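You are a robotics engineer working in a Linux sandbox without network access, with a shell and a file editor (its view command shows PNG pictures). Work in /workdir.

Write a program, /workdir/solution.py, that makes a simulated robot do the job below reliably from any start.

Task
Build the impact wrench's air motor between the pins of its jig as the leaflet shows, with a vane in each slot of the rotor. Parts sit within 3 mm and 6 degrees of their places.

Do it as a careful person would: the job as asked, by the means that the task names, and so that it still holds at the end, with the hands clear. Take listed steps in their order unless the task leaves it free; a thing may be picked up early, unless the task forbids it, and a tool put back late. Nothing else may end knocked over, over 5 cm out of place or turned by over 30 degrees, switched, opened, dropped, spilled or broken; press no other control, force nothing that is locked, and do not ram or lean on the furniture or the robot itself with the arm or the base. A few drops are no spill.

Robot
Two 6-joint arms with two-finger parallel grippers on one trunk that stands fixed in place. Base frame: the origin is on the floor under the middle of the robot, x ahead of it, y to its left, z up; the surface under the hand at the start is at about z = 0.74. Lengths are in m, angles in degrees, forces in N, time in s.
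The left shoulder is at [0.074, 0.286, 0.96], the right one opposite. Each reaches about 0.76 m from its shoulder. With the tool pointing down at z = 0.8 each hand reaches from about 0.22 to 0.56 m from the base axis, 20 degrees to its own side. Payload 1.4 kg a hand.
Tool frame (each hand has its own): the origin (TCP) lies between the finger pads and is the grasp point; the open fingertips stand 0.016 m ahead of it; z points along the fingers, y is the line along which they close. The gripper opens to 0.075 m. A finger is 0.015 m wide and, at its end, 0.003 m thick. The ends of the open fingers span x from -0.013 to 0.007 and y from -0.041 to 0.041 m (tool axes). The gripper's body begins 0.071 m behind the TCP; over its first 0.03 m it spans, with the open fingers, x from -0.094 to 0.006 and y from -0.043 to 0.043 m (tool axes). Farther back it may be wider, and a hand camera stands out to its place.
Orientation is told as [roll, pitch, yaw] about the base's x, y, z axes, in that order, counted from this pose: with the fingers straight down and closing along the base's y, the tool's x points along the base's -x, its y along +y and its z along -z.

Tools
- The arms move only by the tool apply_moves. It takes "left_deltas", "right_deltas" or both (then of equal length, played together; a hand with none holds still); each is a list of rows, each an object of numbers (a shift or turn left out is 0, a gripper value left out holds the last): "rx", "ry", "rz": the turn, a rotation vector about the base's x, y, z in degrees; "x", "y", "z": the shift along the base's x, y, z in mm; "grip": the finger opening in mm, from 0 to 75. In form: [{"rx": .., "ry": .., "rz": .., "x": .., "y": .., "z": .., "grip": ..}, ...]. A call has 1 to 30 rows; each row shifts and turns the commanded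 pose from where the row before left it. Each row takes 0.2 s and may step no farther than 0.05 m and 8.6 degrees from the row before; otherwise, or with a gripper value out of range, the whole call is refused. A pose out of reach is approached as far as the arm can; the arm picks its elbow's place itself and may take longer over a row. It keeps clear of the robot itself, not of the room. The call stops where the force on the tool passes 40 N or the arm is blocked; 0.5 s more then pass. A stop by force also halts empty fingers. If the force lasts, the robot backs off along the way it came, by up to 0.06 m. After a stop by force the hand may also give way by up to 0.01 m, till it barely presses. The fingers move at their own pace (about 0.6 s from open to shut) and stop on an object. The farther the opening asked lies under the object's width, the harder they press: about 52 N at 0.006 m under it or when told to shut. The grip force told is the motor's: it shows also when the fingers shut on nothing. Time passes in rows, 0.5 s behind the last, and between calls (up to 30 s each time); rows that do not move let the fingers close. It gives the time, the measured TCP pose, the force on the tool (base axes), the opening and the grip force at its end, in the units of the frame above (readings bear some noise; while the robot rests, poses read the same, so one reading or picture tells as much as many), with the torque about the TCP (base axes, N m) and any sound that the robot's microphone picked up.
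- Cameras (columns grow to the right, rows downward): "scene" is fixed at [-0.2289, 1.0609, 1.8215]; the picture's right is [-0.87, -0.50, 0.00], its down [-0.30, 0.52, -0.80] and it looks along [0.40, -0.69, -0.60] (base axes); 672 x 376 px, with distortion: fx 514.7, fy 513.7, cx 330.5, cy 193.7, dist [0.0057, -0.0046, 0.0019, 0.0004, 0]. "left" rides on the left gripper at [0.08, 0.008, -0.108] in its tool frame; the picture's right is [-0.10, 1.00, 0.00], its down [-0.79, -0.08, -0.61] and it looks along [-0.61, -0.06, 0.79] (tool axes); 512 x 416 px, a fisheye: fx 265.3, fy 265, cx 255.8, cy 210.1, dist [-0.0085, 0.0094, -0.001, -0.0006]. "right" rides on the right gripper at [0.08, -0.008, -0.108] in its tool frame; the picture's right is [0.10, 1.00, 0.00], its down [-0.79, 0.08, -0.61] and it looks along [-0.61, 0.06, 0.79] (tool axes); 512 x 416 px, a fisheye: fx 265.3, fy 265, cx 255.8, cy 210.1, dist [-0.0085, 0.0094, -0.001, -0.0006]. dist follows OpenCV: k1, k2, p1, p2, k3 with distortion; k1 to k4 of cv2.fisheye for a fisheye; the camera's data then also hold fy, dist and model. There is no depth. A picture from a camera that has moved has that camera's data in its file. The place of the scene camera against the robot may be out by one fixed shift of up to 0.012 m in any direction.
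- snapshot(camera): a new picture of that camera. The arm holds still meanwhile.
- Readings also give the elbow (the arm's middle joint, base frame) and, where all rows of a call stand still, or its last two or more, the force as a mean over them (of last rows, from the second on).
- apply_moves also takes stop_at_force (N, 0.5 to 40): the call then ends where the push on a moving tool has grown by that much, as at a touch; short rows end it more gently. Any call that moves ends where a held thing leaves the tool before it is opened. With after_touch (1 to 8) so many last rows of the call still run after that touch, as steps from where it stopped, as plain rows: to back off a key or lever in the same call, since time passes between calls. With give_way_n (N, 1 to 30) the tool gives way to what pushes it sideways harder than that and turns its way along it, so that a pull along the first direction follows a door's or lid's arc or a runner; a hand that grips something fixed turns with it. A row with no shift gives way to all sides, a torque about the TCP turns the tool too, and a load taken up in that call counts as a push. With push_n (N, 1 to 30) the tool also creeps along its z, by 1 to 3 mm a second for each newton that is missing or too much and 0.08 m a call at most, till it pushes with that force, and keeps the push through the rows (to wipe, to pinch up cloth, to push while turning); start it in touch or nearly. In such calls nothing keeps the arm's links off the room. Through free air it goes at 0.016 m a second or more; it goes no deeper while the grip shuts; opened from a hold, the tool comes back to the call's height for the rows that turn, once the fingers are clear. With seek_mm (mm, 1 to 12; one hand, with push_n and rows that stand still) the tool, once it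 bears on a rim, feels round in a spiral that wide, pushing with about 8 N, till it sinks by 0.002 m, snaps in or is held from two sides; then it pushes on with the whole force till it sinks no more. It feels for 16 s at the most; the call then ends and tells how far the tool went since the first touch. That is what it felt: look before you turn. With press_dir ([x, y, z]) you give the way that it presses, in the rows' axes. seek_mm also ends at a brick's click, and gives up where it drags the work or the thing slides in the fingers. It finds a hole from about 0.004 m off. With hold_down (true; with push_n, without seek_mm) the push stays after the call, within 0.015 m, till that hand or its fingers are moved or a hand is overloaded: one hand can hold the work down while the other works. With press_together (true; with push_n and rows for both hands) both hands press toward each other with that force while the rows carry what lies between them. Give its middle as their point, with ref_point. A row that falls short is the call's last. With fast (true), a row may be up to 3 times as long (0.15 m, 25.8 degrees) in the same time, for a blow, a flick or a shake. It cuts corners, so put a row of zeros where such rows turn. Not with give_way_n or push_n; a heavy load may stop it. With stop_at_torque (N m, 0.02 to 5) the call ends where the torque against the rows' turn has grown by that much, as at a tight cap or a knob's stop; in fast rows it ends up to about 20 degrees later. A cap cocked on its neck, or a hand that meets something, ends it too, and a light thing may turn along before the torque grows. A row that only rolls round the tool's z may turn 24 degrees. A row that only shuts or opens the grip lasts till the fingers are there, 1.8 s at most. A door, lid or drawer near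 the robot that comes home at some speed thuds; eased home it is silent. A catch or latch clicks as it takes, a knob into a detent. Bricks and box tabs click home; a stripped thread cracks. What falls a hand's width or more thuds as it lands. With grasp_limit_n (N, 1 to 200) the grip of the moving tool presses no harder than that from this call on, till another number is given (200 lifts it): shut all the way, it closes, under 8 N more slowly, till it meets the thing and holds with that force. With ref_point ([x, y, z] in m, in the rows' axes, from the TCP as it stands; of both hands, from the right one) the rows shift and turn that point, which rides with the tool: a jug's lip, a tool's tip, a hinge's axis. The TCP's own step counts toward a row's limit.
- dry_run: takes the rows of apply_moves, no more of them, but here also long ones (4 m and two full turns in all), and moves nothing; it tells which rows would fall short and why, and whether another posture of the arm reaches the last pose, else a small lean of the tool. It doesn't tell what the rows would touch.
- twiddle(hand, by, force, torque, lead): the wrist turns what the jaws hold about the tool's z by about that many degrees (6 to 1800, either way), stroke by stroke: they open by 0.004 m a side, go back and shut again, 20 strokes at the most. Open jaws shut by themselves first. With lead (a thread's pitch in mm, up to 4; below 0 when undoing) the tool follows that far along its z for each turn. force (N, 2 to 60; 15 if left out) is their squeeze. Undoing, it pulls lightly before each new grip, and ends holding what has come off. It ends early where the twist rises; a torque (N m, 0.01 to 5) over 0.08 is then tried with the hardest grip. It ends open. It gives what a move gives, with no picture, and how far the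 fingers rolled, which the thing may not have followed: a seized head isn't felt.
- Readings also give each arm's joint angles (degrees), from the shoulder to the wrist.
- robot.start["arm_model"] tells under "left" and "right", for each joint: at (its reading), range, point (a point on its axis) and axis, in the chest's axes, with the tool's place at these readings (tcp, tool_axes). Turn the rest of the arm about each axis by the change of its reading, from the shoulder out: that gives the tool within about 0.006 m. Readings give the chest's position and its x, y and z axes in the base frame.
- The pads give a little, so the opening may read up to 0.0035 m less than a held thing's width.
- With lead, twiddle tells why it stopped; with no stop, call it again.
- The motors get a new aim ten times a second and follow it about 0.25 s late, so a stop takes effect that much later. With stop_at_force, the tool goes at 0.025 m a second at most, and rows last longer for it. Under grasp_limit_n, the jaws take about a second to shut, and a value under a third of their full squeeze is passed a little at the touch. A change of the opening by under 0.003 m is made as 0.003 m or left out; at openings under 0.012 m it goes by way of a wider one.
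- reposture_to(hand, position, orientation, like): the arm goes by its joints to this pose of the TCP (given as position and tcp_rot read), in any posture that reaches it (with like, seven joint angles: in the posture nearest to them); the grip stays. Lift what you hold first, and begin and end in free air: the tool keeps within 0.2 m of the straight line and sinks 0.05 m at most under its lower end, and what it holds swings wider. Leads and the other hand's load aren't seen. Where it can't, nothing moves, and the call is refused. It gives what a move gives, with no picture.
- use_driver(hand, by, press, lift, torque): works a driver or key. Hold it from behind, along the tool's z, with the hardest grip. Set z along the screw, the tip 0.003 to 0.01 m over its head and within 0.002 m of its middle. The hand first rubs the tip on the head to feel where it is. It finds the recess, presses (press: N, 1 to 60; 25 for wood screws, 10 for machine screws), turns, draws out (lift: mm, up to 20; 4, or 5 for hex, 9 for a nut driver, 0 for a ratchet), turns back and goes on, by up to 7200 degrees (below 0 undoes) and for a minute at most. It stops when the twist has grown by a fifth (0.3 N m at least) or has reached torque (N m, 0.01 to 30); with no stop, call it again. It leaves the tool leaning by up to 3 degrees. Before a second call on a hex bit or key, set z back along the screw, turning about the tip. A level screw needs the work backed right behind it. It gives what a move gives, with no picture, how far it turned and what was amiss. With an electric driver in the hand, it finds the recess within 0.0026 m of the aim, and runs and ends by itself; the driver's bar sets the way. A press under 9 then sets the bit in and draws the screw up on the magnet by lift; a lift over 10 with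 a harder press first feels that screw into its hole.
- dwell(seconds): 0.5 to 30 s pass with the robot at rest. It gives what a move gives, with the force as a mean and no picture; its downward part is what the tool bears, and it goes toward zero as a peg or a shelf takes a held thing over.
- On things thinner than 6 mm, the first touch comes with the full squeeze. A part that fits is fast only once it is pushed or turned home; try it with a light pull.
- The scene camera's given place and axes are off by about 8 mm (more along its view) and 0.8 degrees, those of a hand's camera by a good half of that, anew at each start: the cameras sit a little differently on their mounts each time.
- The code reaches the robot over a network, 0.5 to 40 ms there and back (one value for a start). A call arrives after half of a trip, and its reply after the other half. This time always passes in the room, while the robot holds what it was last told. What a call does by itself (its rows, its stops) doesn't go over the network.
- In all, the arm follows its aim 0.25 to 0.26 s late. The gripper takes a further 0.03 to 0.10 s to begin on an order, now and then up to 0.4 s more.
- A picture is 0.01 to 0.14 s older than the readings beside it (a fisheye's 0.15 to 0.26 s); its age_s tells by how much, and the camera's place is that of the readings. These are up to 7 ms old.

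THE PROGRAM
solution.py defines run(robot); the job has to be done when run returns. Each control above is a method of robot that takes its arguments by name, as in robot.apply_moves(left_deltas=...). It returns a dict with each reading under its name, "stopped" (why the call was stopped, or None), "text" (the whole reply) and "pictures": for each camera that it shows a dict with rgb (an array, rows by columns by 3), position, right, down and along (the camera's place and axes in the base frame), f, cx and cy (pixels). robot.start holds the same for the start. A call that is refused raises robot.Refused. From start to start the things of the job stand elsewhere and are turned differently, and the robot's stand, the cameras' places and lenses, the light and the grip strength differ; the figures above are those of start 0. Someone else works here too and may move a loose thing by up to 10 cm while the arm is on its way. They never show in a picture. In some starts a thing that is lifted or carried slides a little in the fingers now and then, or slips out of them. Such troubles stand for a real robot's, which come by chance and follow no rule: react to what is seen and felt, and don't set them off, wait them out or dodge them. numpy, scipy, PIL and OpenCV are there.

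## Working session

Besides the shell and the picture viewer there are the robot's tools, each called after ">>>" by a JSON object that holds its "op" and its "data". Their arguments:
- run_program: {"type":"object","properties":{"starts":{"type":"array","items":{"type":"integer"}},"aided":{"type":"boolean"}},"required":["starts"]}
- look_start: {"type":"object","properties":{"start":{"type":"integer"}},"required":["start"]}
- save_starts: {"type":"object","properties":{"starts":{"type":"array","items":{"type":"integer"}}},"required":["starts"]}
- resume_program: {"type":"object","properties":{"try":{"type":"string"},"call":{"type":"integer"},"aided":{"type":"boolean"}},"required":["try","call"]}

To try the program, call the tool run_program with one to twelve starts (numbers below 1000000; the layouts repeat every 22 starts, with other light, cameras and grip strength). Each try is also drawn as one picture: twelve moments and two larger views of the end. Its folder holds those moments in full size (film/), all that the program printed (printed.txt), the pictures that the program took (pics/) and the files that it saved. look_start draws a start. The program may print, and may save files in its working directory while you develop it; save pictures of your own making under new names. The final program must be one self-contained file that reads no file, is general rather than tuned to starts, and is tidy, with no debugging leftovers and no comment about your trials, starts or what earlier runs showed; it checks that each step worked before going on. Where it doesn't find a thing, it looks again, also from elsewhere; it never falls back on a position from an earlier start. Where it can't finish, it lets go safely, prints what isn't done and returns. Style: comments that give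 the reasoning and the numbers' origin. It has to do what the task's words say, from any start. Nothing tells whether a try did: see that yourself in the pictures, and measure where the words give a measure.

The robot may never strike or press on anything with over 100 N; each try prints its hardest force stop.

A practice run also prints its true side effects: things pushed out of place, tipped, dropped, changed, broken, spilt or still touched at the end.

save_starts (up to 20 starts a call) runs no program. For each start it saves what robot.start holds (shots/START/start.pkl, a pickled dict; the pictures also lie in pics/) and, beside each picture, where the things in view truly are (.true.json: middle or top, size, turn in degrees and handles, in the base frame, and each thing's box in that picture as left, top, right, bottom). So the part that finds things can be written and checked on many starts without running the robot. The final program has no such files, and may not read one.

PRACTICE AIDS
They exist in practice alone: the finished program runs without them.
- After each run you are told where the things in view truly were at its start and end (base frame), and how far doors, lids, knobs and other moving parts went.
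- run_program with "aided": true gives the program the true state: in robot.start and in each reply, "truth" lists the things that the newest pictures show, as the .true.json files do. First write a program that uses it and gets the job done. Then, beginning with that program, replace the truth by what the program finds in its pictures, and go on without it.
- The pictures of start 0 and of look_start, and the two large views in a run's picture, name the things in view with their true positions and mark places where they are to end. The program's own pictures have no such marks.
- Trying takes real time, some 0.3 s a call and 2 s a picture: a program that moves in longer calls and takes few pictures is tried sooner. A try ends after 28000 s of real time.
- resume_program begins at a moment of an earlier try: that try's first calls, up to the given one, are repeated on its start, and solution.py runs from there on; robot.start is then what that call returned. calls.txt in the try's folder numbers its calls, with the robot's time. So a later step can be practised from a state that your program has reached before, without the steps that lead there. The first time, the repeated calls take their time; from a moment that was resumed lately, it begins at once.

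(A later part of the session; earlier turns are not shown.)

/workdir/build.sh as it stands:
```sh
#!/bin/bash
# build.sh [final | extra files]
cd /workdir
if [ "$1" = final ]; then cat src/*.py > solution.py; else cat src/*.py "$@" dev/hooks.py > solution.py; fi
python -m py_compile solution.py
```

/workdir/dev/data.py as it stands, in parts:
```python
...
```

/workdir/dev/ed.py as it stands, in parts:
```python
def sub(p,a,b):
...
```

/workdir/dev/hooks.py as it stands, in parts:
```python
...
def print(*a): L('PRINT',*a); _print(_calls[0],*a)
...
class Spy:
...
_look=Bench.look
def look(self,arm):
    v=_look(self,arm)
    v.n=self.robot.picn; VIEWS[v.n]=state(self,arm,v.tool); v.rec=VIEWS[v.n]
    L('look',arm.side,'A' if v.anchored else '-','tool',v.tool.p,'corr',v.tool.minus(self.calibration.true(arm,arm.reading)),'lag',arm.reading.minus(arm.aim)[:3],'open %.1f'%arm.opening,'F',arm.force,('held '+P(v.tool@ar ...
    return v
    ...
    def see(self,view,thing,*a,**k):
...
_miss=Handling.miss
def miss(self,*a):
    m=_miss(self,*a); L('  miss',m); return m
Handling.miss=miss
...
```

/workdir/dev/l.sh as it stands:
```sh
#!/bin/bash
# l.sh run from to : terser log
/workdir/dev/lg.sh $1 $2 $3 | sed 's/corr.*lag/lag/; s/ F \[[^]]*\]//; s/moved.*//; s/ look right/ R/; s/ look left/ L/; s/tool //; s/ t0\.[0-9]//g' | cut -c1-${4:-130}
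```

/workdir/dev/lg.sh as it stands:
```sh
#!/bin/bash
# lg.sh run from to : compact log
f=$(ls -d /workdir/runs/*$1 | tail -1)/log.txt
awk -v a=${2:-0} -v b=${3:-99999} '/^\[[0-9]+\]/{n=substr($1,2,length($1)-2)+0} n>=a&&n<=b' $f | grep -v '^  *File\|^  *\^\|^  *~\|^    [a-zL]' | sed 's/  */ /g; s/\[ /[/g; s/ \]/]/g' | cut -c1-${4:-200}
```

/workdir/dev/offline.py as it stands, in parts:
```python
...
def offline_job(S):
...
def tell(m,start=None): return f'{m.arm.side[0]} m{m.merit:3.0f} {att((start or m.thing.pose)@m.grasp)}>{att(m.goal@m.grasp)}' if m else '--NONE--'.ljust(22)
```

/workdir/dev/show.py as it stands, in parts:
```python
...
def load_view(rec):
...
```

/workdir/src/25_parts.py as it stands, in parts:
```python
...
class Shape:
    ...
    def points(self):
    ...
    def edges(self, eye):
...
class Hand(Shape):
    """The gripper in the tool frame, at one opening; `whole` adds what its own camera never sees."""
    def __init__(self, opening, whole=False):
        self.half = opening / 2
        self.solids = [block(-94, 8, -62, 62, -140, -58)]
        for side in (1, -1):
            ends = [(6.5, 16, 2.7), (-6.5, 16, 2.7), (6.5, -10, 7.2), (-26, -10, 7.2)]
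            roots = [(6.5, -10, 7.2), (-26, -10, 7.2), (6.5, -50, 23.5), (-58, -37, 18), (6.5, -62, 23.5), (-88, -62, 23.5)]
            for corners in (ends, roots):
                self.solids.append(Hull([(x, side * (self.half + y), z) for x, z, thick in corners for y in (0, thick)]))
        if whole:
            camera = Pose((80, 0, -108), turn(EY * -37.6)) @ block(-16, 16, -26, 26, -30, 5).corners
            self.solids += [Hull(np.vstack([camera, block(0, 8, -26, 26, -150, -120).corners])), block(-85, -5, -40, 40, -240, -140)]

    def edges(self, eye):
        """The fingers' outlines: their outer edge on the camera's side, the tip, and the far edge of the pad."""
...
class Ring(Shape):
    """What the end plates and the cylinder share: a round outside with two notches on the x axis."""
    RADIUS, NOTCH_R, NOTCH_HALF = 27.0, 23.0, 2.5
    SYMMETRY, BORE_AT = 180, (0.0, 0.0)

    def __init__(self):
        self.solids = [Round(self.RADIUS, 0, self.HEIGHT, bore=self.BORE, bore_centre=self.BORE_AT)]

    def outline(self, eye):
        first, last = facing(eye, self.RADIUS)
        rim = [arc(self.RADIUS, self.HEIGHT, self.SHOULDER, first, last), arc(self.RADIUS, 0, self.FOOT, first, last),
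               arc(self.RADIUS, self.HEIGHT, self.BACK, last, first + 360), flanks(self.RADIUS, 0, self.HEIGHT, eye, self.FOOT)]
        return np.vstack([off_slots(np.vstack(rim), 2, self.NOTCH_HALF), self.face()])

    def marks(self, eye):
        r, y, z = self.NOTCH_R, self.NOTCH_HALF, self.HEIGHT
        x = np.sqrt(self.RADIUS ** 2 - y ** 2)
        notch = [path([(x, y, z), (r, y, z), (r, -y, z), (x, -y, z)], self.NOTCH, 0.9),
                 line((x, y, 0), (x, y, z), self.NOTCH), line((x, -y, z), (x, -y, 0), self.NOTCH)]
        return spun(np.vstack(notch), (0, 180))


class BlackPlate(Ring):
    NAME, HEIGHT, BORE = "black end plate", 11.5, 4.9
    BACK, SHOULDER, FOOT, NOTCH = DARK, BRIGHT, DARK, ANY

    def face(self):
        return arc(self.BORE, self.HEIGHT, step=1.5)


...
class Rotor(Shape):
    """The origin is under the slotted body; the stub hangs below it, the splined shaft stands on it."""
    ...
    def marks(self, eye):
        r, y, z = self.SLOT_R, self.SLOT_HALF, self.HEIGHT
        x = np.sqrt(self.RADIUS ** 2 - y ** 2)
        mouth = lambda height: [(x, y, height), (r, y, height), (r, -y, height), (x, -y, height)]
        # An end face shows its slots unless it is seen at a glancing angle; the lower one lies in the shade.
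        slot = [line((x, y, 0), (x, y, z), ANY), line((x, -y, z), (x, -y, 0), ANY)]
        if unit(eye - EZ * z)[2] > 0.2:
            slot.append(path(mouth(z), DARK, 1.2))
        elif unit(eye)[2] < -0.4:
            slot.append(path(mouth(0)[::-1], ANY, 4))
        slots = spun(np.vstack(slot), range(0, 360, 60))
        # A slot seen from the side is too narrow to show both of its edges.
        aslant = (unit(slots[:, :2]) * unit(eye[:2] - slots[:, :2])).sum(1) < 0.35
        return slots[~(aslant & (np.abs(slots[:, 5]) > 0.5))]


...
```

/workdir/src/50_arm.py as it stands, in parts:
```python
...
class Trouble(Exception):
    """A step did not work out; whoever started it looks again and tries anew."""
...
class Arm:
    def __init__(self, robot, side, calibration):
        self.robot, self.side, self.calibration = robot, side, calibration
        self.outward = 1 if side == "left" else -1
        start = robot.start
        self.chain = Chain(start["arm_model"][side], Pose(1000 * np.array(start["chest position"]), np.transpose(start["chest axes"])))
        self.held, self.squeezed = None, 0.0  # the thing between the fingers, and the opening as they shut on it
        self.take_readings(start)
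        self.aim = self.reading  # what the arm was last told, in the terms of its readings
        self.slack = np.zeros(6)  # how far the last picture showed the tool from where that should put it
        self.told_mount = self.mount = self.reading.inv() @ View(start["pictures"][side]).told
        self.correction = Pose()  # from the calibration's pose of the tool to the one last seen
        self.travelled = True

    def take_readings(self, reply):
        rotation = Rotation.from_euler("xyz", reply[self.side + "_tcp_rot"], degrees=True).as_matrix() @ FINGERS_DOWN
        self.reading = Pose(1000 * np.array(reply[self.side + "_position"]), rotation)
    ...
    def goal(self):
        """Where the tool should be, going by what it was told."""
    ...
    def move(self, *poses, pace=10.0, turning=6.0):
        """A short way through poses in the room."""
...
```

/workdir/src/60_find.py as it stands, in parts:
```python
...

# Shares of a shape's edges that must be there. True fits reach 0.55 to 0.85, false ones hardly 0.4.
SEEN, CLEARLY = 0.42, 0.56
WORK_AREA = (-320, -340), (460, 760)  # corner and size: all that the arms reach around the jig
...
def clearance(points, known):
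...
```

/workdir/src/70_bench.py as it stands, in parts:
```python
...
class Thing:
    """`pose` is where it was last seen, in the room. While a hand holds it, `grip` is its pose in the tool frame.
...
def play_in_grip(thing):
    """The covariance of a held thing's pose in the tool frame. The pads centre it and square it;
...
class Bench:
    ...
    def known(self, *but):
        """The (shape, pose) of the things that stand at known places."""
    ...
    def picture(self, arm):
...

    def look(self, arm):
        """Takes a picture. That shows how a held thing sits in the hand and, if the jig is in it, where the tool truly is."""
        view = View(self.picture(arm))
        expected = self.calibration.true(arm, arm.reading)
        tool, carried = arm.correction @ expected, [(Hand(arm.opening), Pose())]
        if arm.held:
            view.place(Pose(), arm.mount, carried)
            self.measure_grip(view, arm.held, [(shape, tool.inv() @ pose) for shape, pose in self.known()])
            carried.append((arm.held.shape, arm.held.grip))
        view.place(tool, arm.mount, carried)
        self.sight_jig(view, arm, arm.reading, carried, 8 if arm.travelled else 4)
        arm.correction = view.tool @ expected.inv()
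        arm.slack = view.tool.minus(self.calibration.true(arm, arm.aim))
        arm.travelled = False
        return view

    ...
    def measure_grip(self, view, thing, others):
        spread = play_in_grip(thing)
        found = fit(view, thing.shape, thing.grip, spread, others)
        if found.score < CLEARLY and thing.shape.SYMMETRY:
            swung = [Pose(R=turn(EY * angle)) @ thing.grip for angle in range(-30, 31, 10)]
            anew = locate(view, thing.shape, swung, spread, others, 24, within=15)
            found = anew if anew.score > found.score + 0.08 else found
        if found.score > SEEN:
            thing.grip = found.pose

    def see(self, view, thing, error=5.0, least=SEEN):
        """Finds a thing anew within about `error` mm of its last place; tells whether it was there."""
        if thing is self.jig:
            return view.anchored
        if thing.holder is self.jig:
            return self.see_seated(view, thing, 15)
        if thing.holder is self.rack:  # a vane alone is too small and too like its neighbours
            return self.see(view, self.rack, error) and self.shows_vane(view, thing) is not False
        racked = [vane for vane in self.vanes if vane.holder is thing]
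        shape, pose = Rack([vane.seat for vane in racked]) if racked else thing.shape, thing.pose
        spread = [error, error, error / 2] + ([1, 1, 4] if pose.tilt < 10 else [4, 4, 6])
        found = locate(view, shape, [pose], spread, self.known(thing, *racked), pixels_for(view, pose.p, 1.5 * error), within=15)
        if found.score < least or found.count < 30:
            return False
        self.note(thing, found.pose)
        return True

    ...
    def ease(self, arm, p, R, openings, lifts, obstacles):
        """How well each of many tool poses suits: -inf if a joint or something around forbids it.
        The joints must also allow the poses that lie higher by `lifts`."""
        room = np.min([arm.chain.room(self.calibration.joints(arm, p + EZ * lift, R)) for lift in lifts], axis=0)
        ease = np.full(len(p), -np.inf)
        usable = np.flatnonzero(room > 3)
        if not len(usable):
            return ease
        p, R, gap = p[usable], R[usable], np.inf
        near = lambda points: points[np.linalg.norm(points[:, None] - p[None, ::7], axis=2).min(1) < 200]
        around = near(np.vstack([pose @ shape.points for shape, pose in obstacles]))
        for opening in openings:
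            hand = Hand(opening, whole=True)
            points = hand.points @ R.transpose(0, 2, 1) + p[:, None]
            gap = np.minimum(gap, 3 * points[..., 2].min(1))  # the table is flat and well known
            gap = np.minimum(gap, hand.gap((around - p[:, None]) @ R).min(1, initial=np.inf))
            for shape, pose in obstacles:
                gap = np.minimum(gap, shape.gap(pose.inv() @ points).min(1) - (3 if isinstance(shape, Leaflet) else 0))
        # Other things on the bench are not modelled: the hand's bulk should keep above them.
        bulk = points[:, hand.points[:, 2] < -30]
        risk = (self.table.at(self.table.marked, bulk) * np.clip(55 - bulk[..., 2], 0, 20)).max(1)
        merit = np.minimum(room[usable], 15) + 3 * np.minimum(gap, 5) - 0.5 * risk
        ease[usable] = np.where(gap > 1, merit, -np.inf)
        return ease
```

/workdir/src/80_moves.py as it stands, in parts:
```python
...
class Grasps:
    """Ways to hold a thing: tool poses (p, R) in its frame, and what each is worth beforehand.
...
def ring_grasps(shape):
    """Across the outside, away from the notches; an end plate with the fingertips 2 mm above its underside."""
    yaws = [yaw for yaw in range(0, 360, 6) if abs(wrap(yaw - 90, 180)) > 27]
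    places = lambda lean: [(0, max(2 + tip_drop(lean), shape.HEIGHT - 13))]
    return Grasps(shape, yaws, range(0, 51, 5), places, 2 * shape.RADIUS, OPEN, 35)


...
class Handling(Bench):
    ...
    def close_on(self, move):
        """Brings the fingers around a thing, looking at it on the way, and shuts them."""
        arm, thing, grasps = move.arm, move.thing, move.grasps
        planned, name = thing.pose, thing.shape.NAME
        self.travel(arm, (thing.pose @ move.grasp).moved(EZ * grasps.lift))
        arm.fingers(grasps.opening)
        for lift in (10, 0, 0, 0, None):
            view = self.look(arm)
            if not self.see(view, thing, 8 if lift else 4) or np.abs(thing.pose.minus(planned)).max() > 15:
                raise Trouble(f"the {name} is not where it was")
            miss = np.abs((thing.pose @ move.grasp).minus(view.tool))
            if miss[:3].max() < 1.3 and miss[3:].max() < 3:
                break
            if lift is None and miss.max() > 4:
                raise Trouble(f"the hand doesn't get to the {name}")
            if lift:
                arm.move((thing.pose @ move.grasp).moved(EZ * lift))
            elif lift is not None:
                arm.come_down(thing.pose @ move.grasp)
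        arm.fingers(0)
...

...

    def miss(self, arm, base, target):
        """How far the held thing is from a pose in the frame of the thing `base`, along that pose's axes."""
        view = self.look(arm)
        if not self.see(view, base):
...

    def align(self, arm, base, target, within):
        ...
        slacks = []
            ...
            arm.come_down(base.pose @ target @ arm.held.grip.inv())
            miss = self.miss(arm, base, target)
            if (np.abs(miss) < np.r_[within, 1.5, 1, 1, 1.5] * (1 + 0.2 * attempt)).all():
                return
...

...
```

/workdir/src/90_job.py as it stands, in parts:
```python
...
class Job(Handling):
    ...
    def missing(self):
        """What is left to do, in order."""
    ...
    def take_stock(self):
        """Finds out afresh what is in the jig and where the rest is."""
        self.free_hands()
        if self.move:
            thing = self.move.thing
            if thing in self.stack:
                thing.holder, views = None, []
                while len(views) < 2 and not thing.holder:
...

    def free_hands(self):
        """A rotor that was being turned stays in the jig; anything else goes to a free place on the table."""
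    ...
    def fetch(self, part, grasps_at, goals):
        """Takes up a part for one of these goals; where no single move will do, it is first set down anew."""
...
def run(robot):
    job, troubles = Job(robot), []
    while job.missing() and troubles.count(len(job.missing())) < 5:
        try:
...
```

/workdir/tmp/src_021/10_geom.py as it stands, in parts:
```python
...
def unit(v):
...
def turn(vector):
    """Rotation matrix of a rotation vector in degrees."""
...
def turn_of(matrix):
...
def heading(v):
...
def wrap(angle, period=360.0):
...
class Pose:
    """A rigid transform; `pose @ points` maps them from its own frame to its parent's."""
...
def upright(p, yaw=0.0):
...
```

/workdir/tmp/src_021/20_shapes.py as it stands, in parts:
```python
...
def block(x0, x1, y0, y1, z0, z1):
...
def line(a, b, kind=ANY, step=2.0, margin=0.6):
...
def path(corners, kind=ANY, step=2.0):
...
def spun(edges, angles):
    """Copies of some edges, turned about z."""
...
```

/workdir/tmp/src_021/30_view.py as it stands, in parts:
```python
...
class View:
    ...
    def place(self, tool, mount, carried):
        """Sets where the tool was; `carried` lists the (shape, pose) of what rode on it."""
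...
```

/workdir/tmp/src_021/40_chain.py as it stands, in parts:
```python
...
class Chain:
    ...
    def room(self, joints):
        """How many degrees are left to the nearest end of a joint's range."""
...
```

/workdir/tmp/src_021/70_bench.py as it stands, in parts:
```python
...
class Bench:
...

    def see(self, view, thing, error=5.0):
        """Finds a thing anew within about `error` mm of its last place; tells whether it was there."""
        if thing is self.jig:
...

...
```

```bash
cd /workdir && cat > tmp/k4.py <<'E'
exec(open('/workdir/dev/common.py').read())
exec(open('/workdir/dev/show.py').read().split("if __name__")[0].split('\n',2)[2])
nm={'Cylinder':'cyl','BronzePlate':'bronze','BlackPlate':'black'}
data={k:[] for k in nm}
for d in sorted(glob.glob('/workdir/runs/02[23]*/')):
    if 'views.pkl' not in os.listdir(d): continue
    V=pickle.load(open(d+'views.pkl','rb')); T=pickle.load(open(d+'truth.pkl','rb')); out={}
    for n,r in V.items():
        for name,p,g in r['things']:
            if g and name in nm and n<9999:
                tool=Pose(*r['tool']); P=tool@Pose(*g); t=[t for t in T[n] if t[0]==nm[name]]
                if not t or P.p[2]<85.5 or np.hypot(*P.p[:2])>8 or len(out.get(name,[]))>=3: continue
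                v=load_view(r); oth=[(s2,tool.inv()@p2) for s2,p2,g2 in v.T if p2 and not g2]; v.place(Pose(),Pose(*r['mount']),[(Hand(r['opening']),Pose())])
                out.setdefault(name,[]).append((v,tool,Pose(*g),oth,t[0][4],wrap(heading(P.inv()@(tool@Pose(*r['mount'])).p),180)))
    for k,o in out.items(): data[k].append(o)
def test(name,tag):
    res=[]
    for o in sorted(data[name],key=lambda o:o[0][5]):
        b=[];sc=[]
        for v,tool,g,oth,ty,az in o:
            s=globals()[name](); th=Thing(s); th.grip=g; f=fit(v,s,g,play_in_grip(th),oth); f=fit(v,s,f.pose,play_in_grip(th),oth); b.append(wrap((tool@f.pose).yaw-ty,180)); sc.append(f.score)
        res.append((az,np.mean(b),np.mean(sc)))
    res=np.array(res); print(name,tag,'rms %.2f score %.3f'%(np.sqrt((res[:,1]**2).mean()),res[:,2].mean()),' '.join('%.0f:%+.1f'%tuple(r[:2]) for r in res))
def marks(self,eye):
    r,y,z=self.NOTCH_R,self.NOTCH_HALF,self.HEIGHT
    x=np.sqrt((self.RADIUS+DR)**2-y**2)
    notch=[path([(x,y,z),(r,y,z),(r,-y,z),(x,-y,z)],self.NOTCH,0.9),line((x,y,0),(x,y,z),self.NOTCH),line((x,-y,z),(x,-y,0),self.NOTCH)]
    return spun(np.vstack(notch),(0,180))
Ring.marks=marks
for name in nm:
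    for DR in (0,0.25,0.5): test(name,DR)
E
python tmp/k4.py
```

```text
Cylinder 0 rms 1.35 score 0.668 -64:+2.1 -63:+1.7 -64:+2.5 -58:+1.8 -57:+1.2 -56:+1.3 -55:+2.0 -53:+2.0 -45:+0.7 -35:+0.0 -31:+0.3 2:-0.3 2:-0.5 20:+0.0 27:-0.2 40:-1.0
Cylinder 0.25 rms 1.02 score 0.662 -64:+1.1 -63:+1.4 -64:+2.7 -58:+0.9 -57:+0.4 -56:+0.5 -55:+1.5 -53:+1.4 -45:+0.1 -35:-0.5 -31:-0.2 2:-0.2 2:-0.4 20:+0.3 27:+0.2 40:-0.5
Cylinder 0.5 rms 0.57 score 0.655 -64:+0.0 -63:+0.6 -64:+1.5 -58:-0.1 -57:-0.4 -56:-0.3 -55:+0.3 -53:+0.5 -45:-0.5 -35:-1.0 -31:-0.6 2:-0.1 2:-0.4 20:+0.5 27:+0.5 40:-0.0
BronzePlate 0 rms 0.82 score 0.528 -58:+0.1 -57:+0.8 2:-0.3 16:-0.1 25:+0.1 33:-1.3 51:-0.9 50:-1.1 56:-0.9 57:-1.2
BronzePlate 0.25 rms 0.65 score 0.525 -58:+0.1 -57:+0.9 2:-0.3 16:+0.1 25:+0.3 33:-1.0 51:-0.3 50:-0.8 56:-0.5 57:-1.1
BronzePlate 0.5 rms 0.46 score 0.520 -58:+0.1 -57:+0.6 2:-0.2 16:+0.3 25:+0.5 33:-0.6 51:+0.5 50:-0.4 56:-0.1 57:-0.7
BlackPlate 0 rms 0.37 score 0.690 -39:+0.8 7:+0.6 8:+0.1 20:-0.2 22:+0.0 38:+0.1 38:+0.1 39:-0.6 40:+0.3 40:-0.2 42:-0.2 43:-0.1 44:-0.2 45:-0.5 44:+0.2 57:+0.4
BlackPlate 0.25 rms 0.48 score 0.691 -39:+0.3 7:+0.6 8:+0.1 20:+0.1 22:+0.2 38:+0.5 38:+0.3 39:-0.3 40:+0.7 40:+0.2 42:+0.4 43:+0.4 44:+0.6 45:+0.4 44:+0.8 57:+0.6
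BlackPlate 0.5 rms 0.67 score 0.690 -39:-0.1 7:+0.6 8:+0.1 20:+0.4 22:+0.5 38:+0.8 38:+0.6 39:-0.0 40:+1.0 40:+0.5 42:+0.6 43:+0.8 44:+1.1 45:+1.0 44:+0.9 57:+0.4
```

```bash
cd /workdir && cat dev/ed.py tmp/p1.py dev/offline.py && cat > tmp/e1.py <<'E'
exec(open('/workdir/dev/ed.py').read())
sub('25',"block(-94, 8, -62, 62, -140, -58)","block(-98, 8, -62, 62, -140, -55)")
sub('25','''    """What the end plates and the cylinder share: a round outside with two notches on the x axis."""
    RADIUS, NOTCH_R, NOTCH_HALF = 27.0, 23.0, 2.5''','''    """What the end plates and the cylinder share: a round outside with two notches on the x axis.
    RADIUS is where the chamfered rims show, LIP where the notches' edges do."""
    RADIUS, LIP, NOTCH_R, NOTCH_HALF = 27.0, 27.45, 23.0, 2.5''')
sub('25','''        r, y, z = self.NOTCH_R, self.NOTCH_HALF, self.HEIGHT
        x = np.sqrt(self.RADIUS ** 2 - y ** 2)''','''        r, y, z = self.NOTCH_R, self.NOTCH_HALF, self.HEIGHT
        x = np.sqrt(self.LIP ** 2 - y ** 2)''')
sub('25','NAME, HEIGHT, BORE = "black end plate", 11.5, 4.9','NAME, HEIGHT, BORE, LIP = "black end plate", 11.5, 4.9, 27.0')
sub('25','''        # An end face shows its slots unless it is seen at a glancing angle; the lower one lies in the shade.
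''','''        # An end face shows its slots the less, the more glancing the view; the lower one lies in the shade.
''')
sub('25','''        if unit(eye - EZ * z)[2] > 0.2:
            slot.append(path(mouth(z), DARK, 1.2))''','''        steepness = unit(eye - EZ * z)[2]
        if steepness > 0.2:
            slot.append(path(mouth(z), DARK, max(1.2, 0.22 / steepness ** 2)))''')
sub('70','''    def look(self, arm):
        """Takes a picture. That shows how a held thing sits in the hand and, if the jig is in it, where the tool truly is."""''',
'''    def look(self, arm, load_free=True):
        """Takes a picture. That shows where the tool truly is, if the jig is in it, and how a held thing
        sits in the hand, if that hangs free of other things' edges."""''')
sub('70','''        if arm.held:
            view.place(Pose(), arm.mount, carried)
            self.measure_grip(view, arm.held, [(shape, tool.inv() @ pose) for shape, pose in self.known()])
            carried''','''        if arm.held and load_free:
            view.place(Pose(), arm.mount, carried)
            self.measure_grip(view, arm.held, [(shape, tool.inv() @ pose) for shape, pose in self.known()])
        if arm.held:
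            carried''')
sub('70',"found = anew if anew.score > found.score + 0.08 else found","found = anew if anew.score > found.score + 0.08 and anew.count > 0.9 * found.count else found")
sub('70','''    def see(self, view, thing, error=5.0, least=SEEN):
        """Finds a thing anew within about `error` mm of its last place; tells whether it was there."""''','''    def see(self, view, thing, error=5.0):
        """Finds a thing anew within about `error` mm of its last place; tells whether it was there."""''')
sub('70',"if found.score < least or found.count < 30:","if found.score < STILL_THERE or found.count < 30:")
sub('60','''# Shares of a shape's edges that must be there. True fits reach 0.55 to 0.85, false ones hardly 0.4.
SEEN, CLEARLY = 0.42, 0.56''','''# Shares of a shape's edges that must be there. True fits reach 0.55 to 0.85, the best false one
# of a wide search hardly 0.4, and a fit to the place that a thing has left 0.3 at the most.
STILL_THERE, SEEN, CLEARLY = 0.35, 0.42, 0.56''')
sub('70',"gap = np.minimum(gap, 3 * points[..., 2].min(1))  # the table is flat and well known",
 "gap = np.minimum(gap, (points[..., 2] * np.where(hand.points[:, 2] > 0, 3, 1)).min(1))  # the tips may come close to the table")
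sub('70','''        merit = np.minimum(room[usable], 15) + 3 * np.minimum(gap, 5) - 0.5 * risk
''','''        merit = np.minimum(room[usable], 15) + 3 * np.minimum(gap, 5) - 0.5 * risk
        for pose in arm.failed_at:
            merit -= 25 * (np.linalg.norm(p - pose.p, axis=1) < 50) * (np.linalg.norm(turn_of(R @ pose.R.T), axis=1) < 8)
''')
sub('50','''        self.travelled = True

''','''        self.travelled = True
        self.failed_at = []  # the tool's poses where a step went wrong; other ways are tried first from then on

''')
sub('90','''        """Finds out afresh what is in the jig and where the rest is."""
        self.free_hands()
        if self.move:
''','''        """Finds out afresh what is in the jig and where the rest is."""
        if self.move:
            self.move.arm.failed_at.append(self.move.arm.goal)
        self.free_hands()
        if self.move:
''')
sub('80','''    def miss(self, arm, base, target):
        """How far the held thing is from a pose in the frame of the thing `base`, along that pose's axes."""
        view = self.look(arm)''','''    def miss(self, arm, base, target, load_free=True):
        """How far the held thing is from a pose in the frame of the thing `base`, along that pose's axes."""
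        view = self.look(arm, load_free)''')
sub('80','''        miss = self.miss(arm, base, target)
        arm.slack = slack''','''        miss = self.miss(arm, base, target, load_free=False)
        arm.slack = slack''')
sub('80','''    return Grasps(shape, yaws, range(0, 51, 5), places, 2 * shape.RADIUS, OPEN, 35)''','''    grasps = Grasps(shape, yaws, range(0, 51, 5), places, 2 * shape.RADIUS, OPEN, 35)
    grasps.worth -= 0.2 * np.maximum(np.abs(wrap(grasps.yaw, 180)) - 40, 0)  # a notch shows best when it faces the camera
    return grasps''')
sub('80','''            if lift is None and miss.max() > 4:
''','''            if lift is None and miss.max() > 4 or arm.reading.p[2] > arm.aim.p[2] + 9:
''')
sub('90',"troubles.count(len(job.missing())) < 5","troubles.count(len(job.missing())) < 8")
E
python tmp/e1.py; sed -i 's/^def look(self,arm):/def look(self,arm,*a):/; s/v=_look(self,arm)/v=_look(self,arm,*a)/; s/^def miss(self,\*a):/def miss(self,*a,**k):/; s/m=_miss(self,\*a)/m=_miss(self,*a,**k)/' dev/hooks.py; ./build.sh; (python tmp/p1.py 0 > tmp/o0.txt &  python tmp/p1.py 1 > tmp/o1.txt; wait); cat tmp/o0.txt tmp/o1.txt | cut -c1-260
```

```text
def sub(p,a,b):
    import glob
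    p=glob.glob(f'/workdir/src/{p}*')[0] if '/' not in p else p
    s=open(p).read(); assert s.count(a)==1,(p,a,s.count(a)); open(p,'w').write(s.replace(a,b))
def cut(p,a,b,new):
    import glob
    p=glob.glob(f'/workdir/src/{p}*')[0] if '/' not in p else p
    s=open(p).read(); assert s.count(a)==1,(p,a,s.count(a)); i=s.index(a); j=s.index(b,i+len(a)) if b else len(s); open(p,'w').write(s[:i]+new+s[j:])
exec(open('/workdir/dev/offline.py').read())
import time
F={7:((90,-147,22),62,-1),14:((65,-152,17),90,-3),17:((78,-153,19),79,-6),18:((43,-150,17),90,-33)}
for S in range(44+int(sys.argv[1]),66,2):
    j=offline_job(S); out=[]; t0=time.process_time(); lay=S%22
    def take(m,name): out.append(tell(m)+('' if not m or np.linalg.norm(m.goal.p[:2])<1 else f'@{m.goal.p[:2].round()}'))
    def set_down(m,p):
        if m: m.thing.pose=p
        else: raise Trouble('none')
    j.take=take; j.set_down=set_down; j.look=lambda a:None; j.see=lambda *a:True
    if lay in F: mid,tilt,way=F[lay]; j.rotor.pose=Pose(mid,turn(EZ*way)@turn(EY*tilt)@turn(EZ*17))@Pose(-EZ*20)
    for part in j.stack:
        goals=[upright(part.seat,y) for y in (range(0,360,10) if part is j.rotor else range(-90,270,part.shape.SYMMETRY))]
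        if part is j.bronze:
            ms=[j.plan_vane(j.vanes[k],range(0,360,30)) for k in (0,5)]; out.append('V '+tell(min(ms,key=lambda m:m.merit))); j.vanes=[]
        if not part.pose: out.append('nopose')
        else:
            try: j.fetch(part,shaft_grasps if part is j.rotor else lambda p:ring_grasps(part.shape),goals)
            except (Trouble,AttributeError) as e: out.append('FAIL')
        part.pose=upright(part.seat,-90); part.holder=j.jig
    import re
    print(lay,'%3.0f %3.0f'%tuple(j.base.inv().p[:2]),re.sub(' +',' ','|'.join(out)),flush=True)
# offline Job for each layout from the stored surveys (cached)
exec(open('/workdir/dev/common.py').read())
def offline_job(S):
    st,L=survey(S); rb=FakeRobot(); rb.start=st
    job=Job(rb); views,T,base=survey_views(S)
    bp,bR,job.calibration.values,job.calibration.covariance,M=pickle.load(open('/workdir/tmp/cal.pkl','rb'))[S]; job.calibration.base=Pose(bp,bR)
    job.jig.pose=Pose(); job.overview=views; job.table=Plan(views,*WORK_AREA,10,[],not_table)
    for t,p in zip(job.things,pickle.load(open(f'/workdir/tmp/poses{S}.pkl','rb'))): t.pose=Pose(*p) if p else None
    job.T=T; job.base=base
    return job
def att(T): z=T.R[:,2]; yaw=heading(np.cross(T.R[:,1],EZ)); return f'{yaw:4.0f}/{np.degrees(np.arctan2(z@level(yaw),-z[2])):2.0f}'
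def tell(m,start=None): return f'{m.arm.side[0]} m{m.merit:3.0f} {att((start or m.thing.pose)@m.grasp)}>{att(m.goal@m.grasp)}' if m else '--NONE--'.ljust(22)
0 491  -2 l m 53 -0/30> -54/30|l m 59 9/20> -66/20|r m 58 -30/26> 0/25|V r m 68 89/25> 30/25|l m 50 60/20> -66/20
2 500  56 l m 53 -51/20> -48/20|l m 60 -107/15> -66/15|l m 56 -41/30> -10/30|V l m 68 -91/25> 30/25|l m 51 -23/15> -60/15
4 498   2 l m 53 52/29> -54/30|l m 57 57/36> -96/35|r m 58 27/26> 10/25|V r m 68 77/25> 30/25|l m 50 -39/20> -66/20
6 562  53 l m 53 -81/30> -54/30|l m116 35/25> -55/25@[ 10. 228.]|l m 58 11/30> -60/30|l m 53 -27/41> 0/40|V l m 61 -87/34> -30/35|l m 49 38/30> -66/30
8 497  63 l m 53 68/29> -54/30|l m 58 -69/25> 48/25|l m 58 -30/25> 0/25|V l m 71 -90/20> 30/20|l m 51 77/15> -90/15
10 489 -47 l m 53 12/30> -54/30|l m118 -100/15> 35/15@[-74. 258.]|l m 58 -79/25> -60/25|r m 59 20/21> 0/20|V r m 71 80/19> 30/20|l m 50 -97/25> -66/25
12 487   9 l m 53 -103/29> -54/30|l m 59 -27/20> -78/20|r m 58 25/26> 0/25|V r m 68 85/26> 30/25|l m 50 -75/20> -84/20
14 556   6 l m 53 -101/30> -54/30|l m 34 -87/50> 30/50|r m 94 -3/35> 72/35@[-72. 75.]|l m 43 72/-40> -17/50|V l m 61 -92/35> -30/35|l m 49 -25/31> -54/30
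16 501  63 l m 53 -25/30> -54/30|l m 57 -91/19> 42/20|l m 56 -65/29> -90/30|V l m 71 -95/19> -30/20|l m 51 -32/15> -90/15
18 496   6 l m 53 -43/30> -54/30|l m 59 -86/20> -66/20|r m101 -33/25> 42/25@[-177. 141.]|l m 46 42/-40> -17/50|V r m 68 70/25> 30/25|l m 50 -74/20> -66/20
20 548  59 l m 53 -61/30> -54/30|l m 58 -130/25> -54/25|r m 53 -1/40> 20/40|V r m 60 99/41> 30/40|l m 50 -18/25> -54/25
1 549  59 l m 53 -63/29> -54/30|l m 52 -97/39> 36/40|r m 53 22/40> 20/40|V l m 61 -80/34> -30/35|l m 50 25/25> -66/25
3 493  15 l m 53 -20/30> -54/30|l m 59 -8/20> -78/20|r m 58 29/26> 10/25|V r m 68 79/26> 30/25|l m 50 57/20> -84/20
5 441  14 r m 54 143/10> 78/10|r m 60 -48/15> 90/15|r m 60 36/15> 20/15|V l m 73 -104/15> 30/15|l m 51 -53/14> -90/15
7 557  -4 r m 53 26/30> 54/30|r m 57 -57/35> 54/35|r m104 -1/33> 74/ 5@[-138. -27.]|l m 46 74/-40> -17/50|V r m 61 90/36> 30/35|l m 45 52/36> -66/35
9 508   6 l m 53 -43/30> -54/30|l m 35 84/25> -90/25|r m 58 44/26> 20/25|V r m 65 88/26> 30/25|l m 50 -78/20> -54/20
11 500  11 l m 53 -1/29> -54/30|l m 59 9/20> -66/20|r m 58 50/26> 20/25|V r m 67 90/25> 30/25|l m 50 -60/21> -66/20
13 600 -39 l m 32 -19/49> -30/50|r m 56 48/40> 60/40|r m 53 -24/41> 0/40|V r m 60 -83/40> 30/40|l m 46 -27/46> -48/45
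15 500  17 l m 53 -73/29> -54/30|l m 44 -113/34> 36/35|r m 58 11/26> 30/25|V r m 65 101/31> 30/30|l m 50 39/20> -66/20
17 499  44 l m 53 -98/29> -54/30|l m 59 11/20> -84/20|r m 98 -6/31> 69/20@[-127. 43.]|l m 42 69/-40> -17/50|V l m 68 -94/25> 30/25|l m 51 -23/15> -60/15
19 489   2 l m 53 53/30> -54/30|l m 59 -29/20> -72/20|r m 58 20/26> 0/25|V r m 68 80/25> 30/25|l m 50 83/20> -66/20
21 550  57 l m 53 -98/30> -54/30|l m 56 -86/30> -42/30|l m 53 -28/41> 0/40|V l m 61 -88/34> -30/35|l m 50 -82/25> -54/25
```

```bash
cd /workdir && dev/l.sh 023_start146 453 462 150 | grep -v " L "; cat > tmp/p4.py <<'E'
# planner coverage for a lying rotor at random places
exec(open('/workdir/dev/offline.py').read())
import time,re
rng=np.random.default_rng(int(sys.argv[1])); fails=0; N=0
for S in rng.permutation(np.arange(44,66))[:int(sys.argv[2])]:
  for rep in range(2):
    j=offline_job(S); out=[]; t0=time.process_time()
    for part in (j.black,j.cylinder): part.pose=upright(part.seat,-90); part.holder=j.jig
    def take(m,name):
        if not m: raise Trouble('none')
        out.append(tell(m)+('' if np.linalg.norm(m.goal.p[:2])<1 else f'@{m.goal.p[:2].round()}'))
    def set_down(m,p): m.thing.pose=p
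    j.take=take; j.set_down=set_down; j.look=lambda a:None; j.see=lambda *a:True
    while True:
        mid=np.r_[rng.uniform(-200,90),rng.uniform(-220,220),18]; way=rng.uniform(-180,180)
        P=Pose(mid,turn(EZ*way)@turn(EY*90)@turn(EZ*17))@Pose(-EZ*20)
        c=clearance(P@Rotor().points,j.known(j.rotor))
        if c>0: break
    j.rotor.pose=P
    try: j.fetch(j.rotor,shaft_grasps,[upright(j.rotor.seat,y) for y in range(0,360,10)]); ok='ok'
    except Trouble: ok='FAIL'; fails+=1
    N+=1; print(S%22,ok,mid[:2].round(),'way %.0f gap %.0f'%(way,c),re.sub(' +',' ','|'.join(out)) if ok=='FAIL' or len(sys.argv)>3 else len(out),flush=True)
print(fails,N)
E
(python tmp/p4.py 0 12 > tmp/o0.txt &  python tmp/p4.py 1 12 > tmp/o1.txt; wait); cat tmp/o0.txt tmp/o1.txt | grep -v " ok " | cut -c1-200;  cat tmp/o0.txt tmp/o1.txt | grep " ok " | awk '{print $NF}' | sort | uniq -c
```

```text
[459] find rotor True [11.9 140.2 17.2] y-69.1 t89.6 cpu 113
[459] STEP ['rotor'] 8 
[459] plan rotor none 0.0s
[459] plan rotor none 0.0s
[459] PRINT no hand can bring the rotor to its place; looking again
[462] PRINT not done: rotor, vane, vane, vane, vane, vane, vane, bronze end plate
[462] cpu 114
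2 FAIL [ 73. -59.] way -142 gap 1 
1 24
1 FAIL [ 84. 203.] way 81 gap 1 
17 FAIL [ 35. -70.] way 16 gap 3 
2 24
     14 1
     31 2
```

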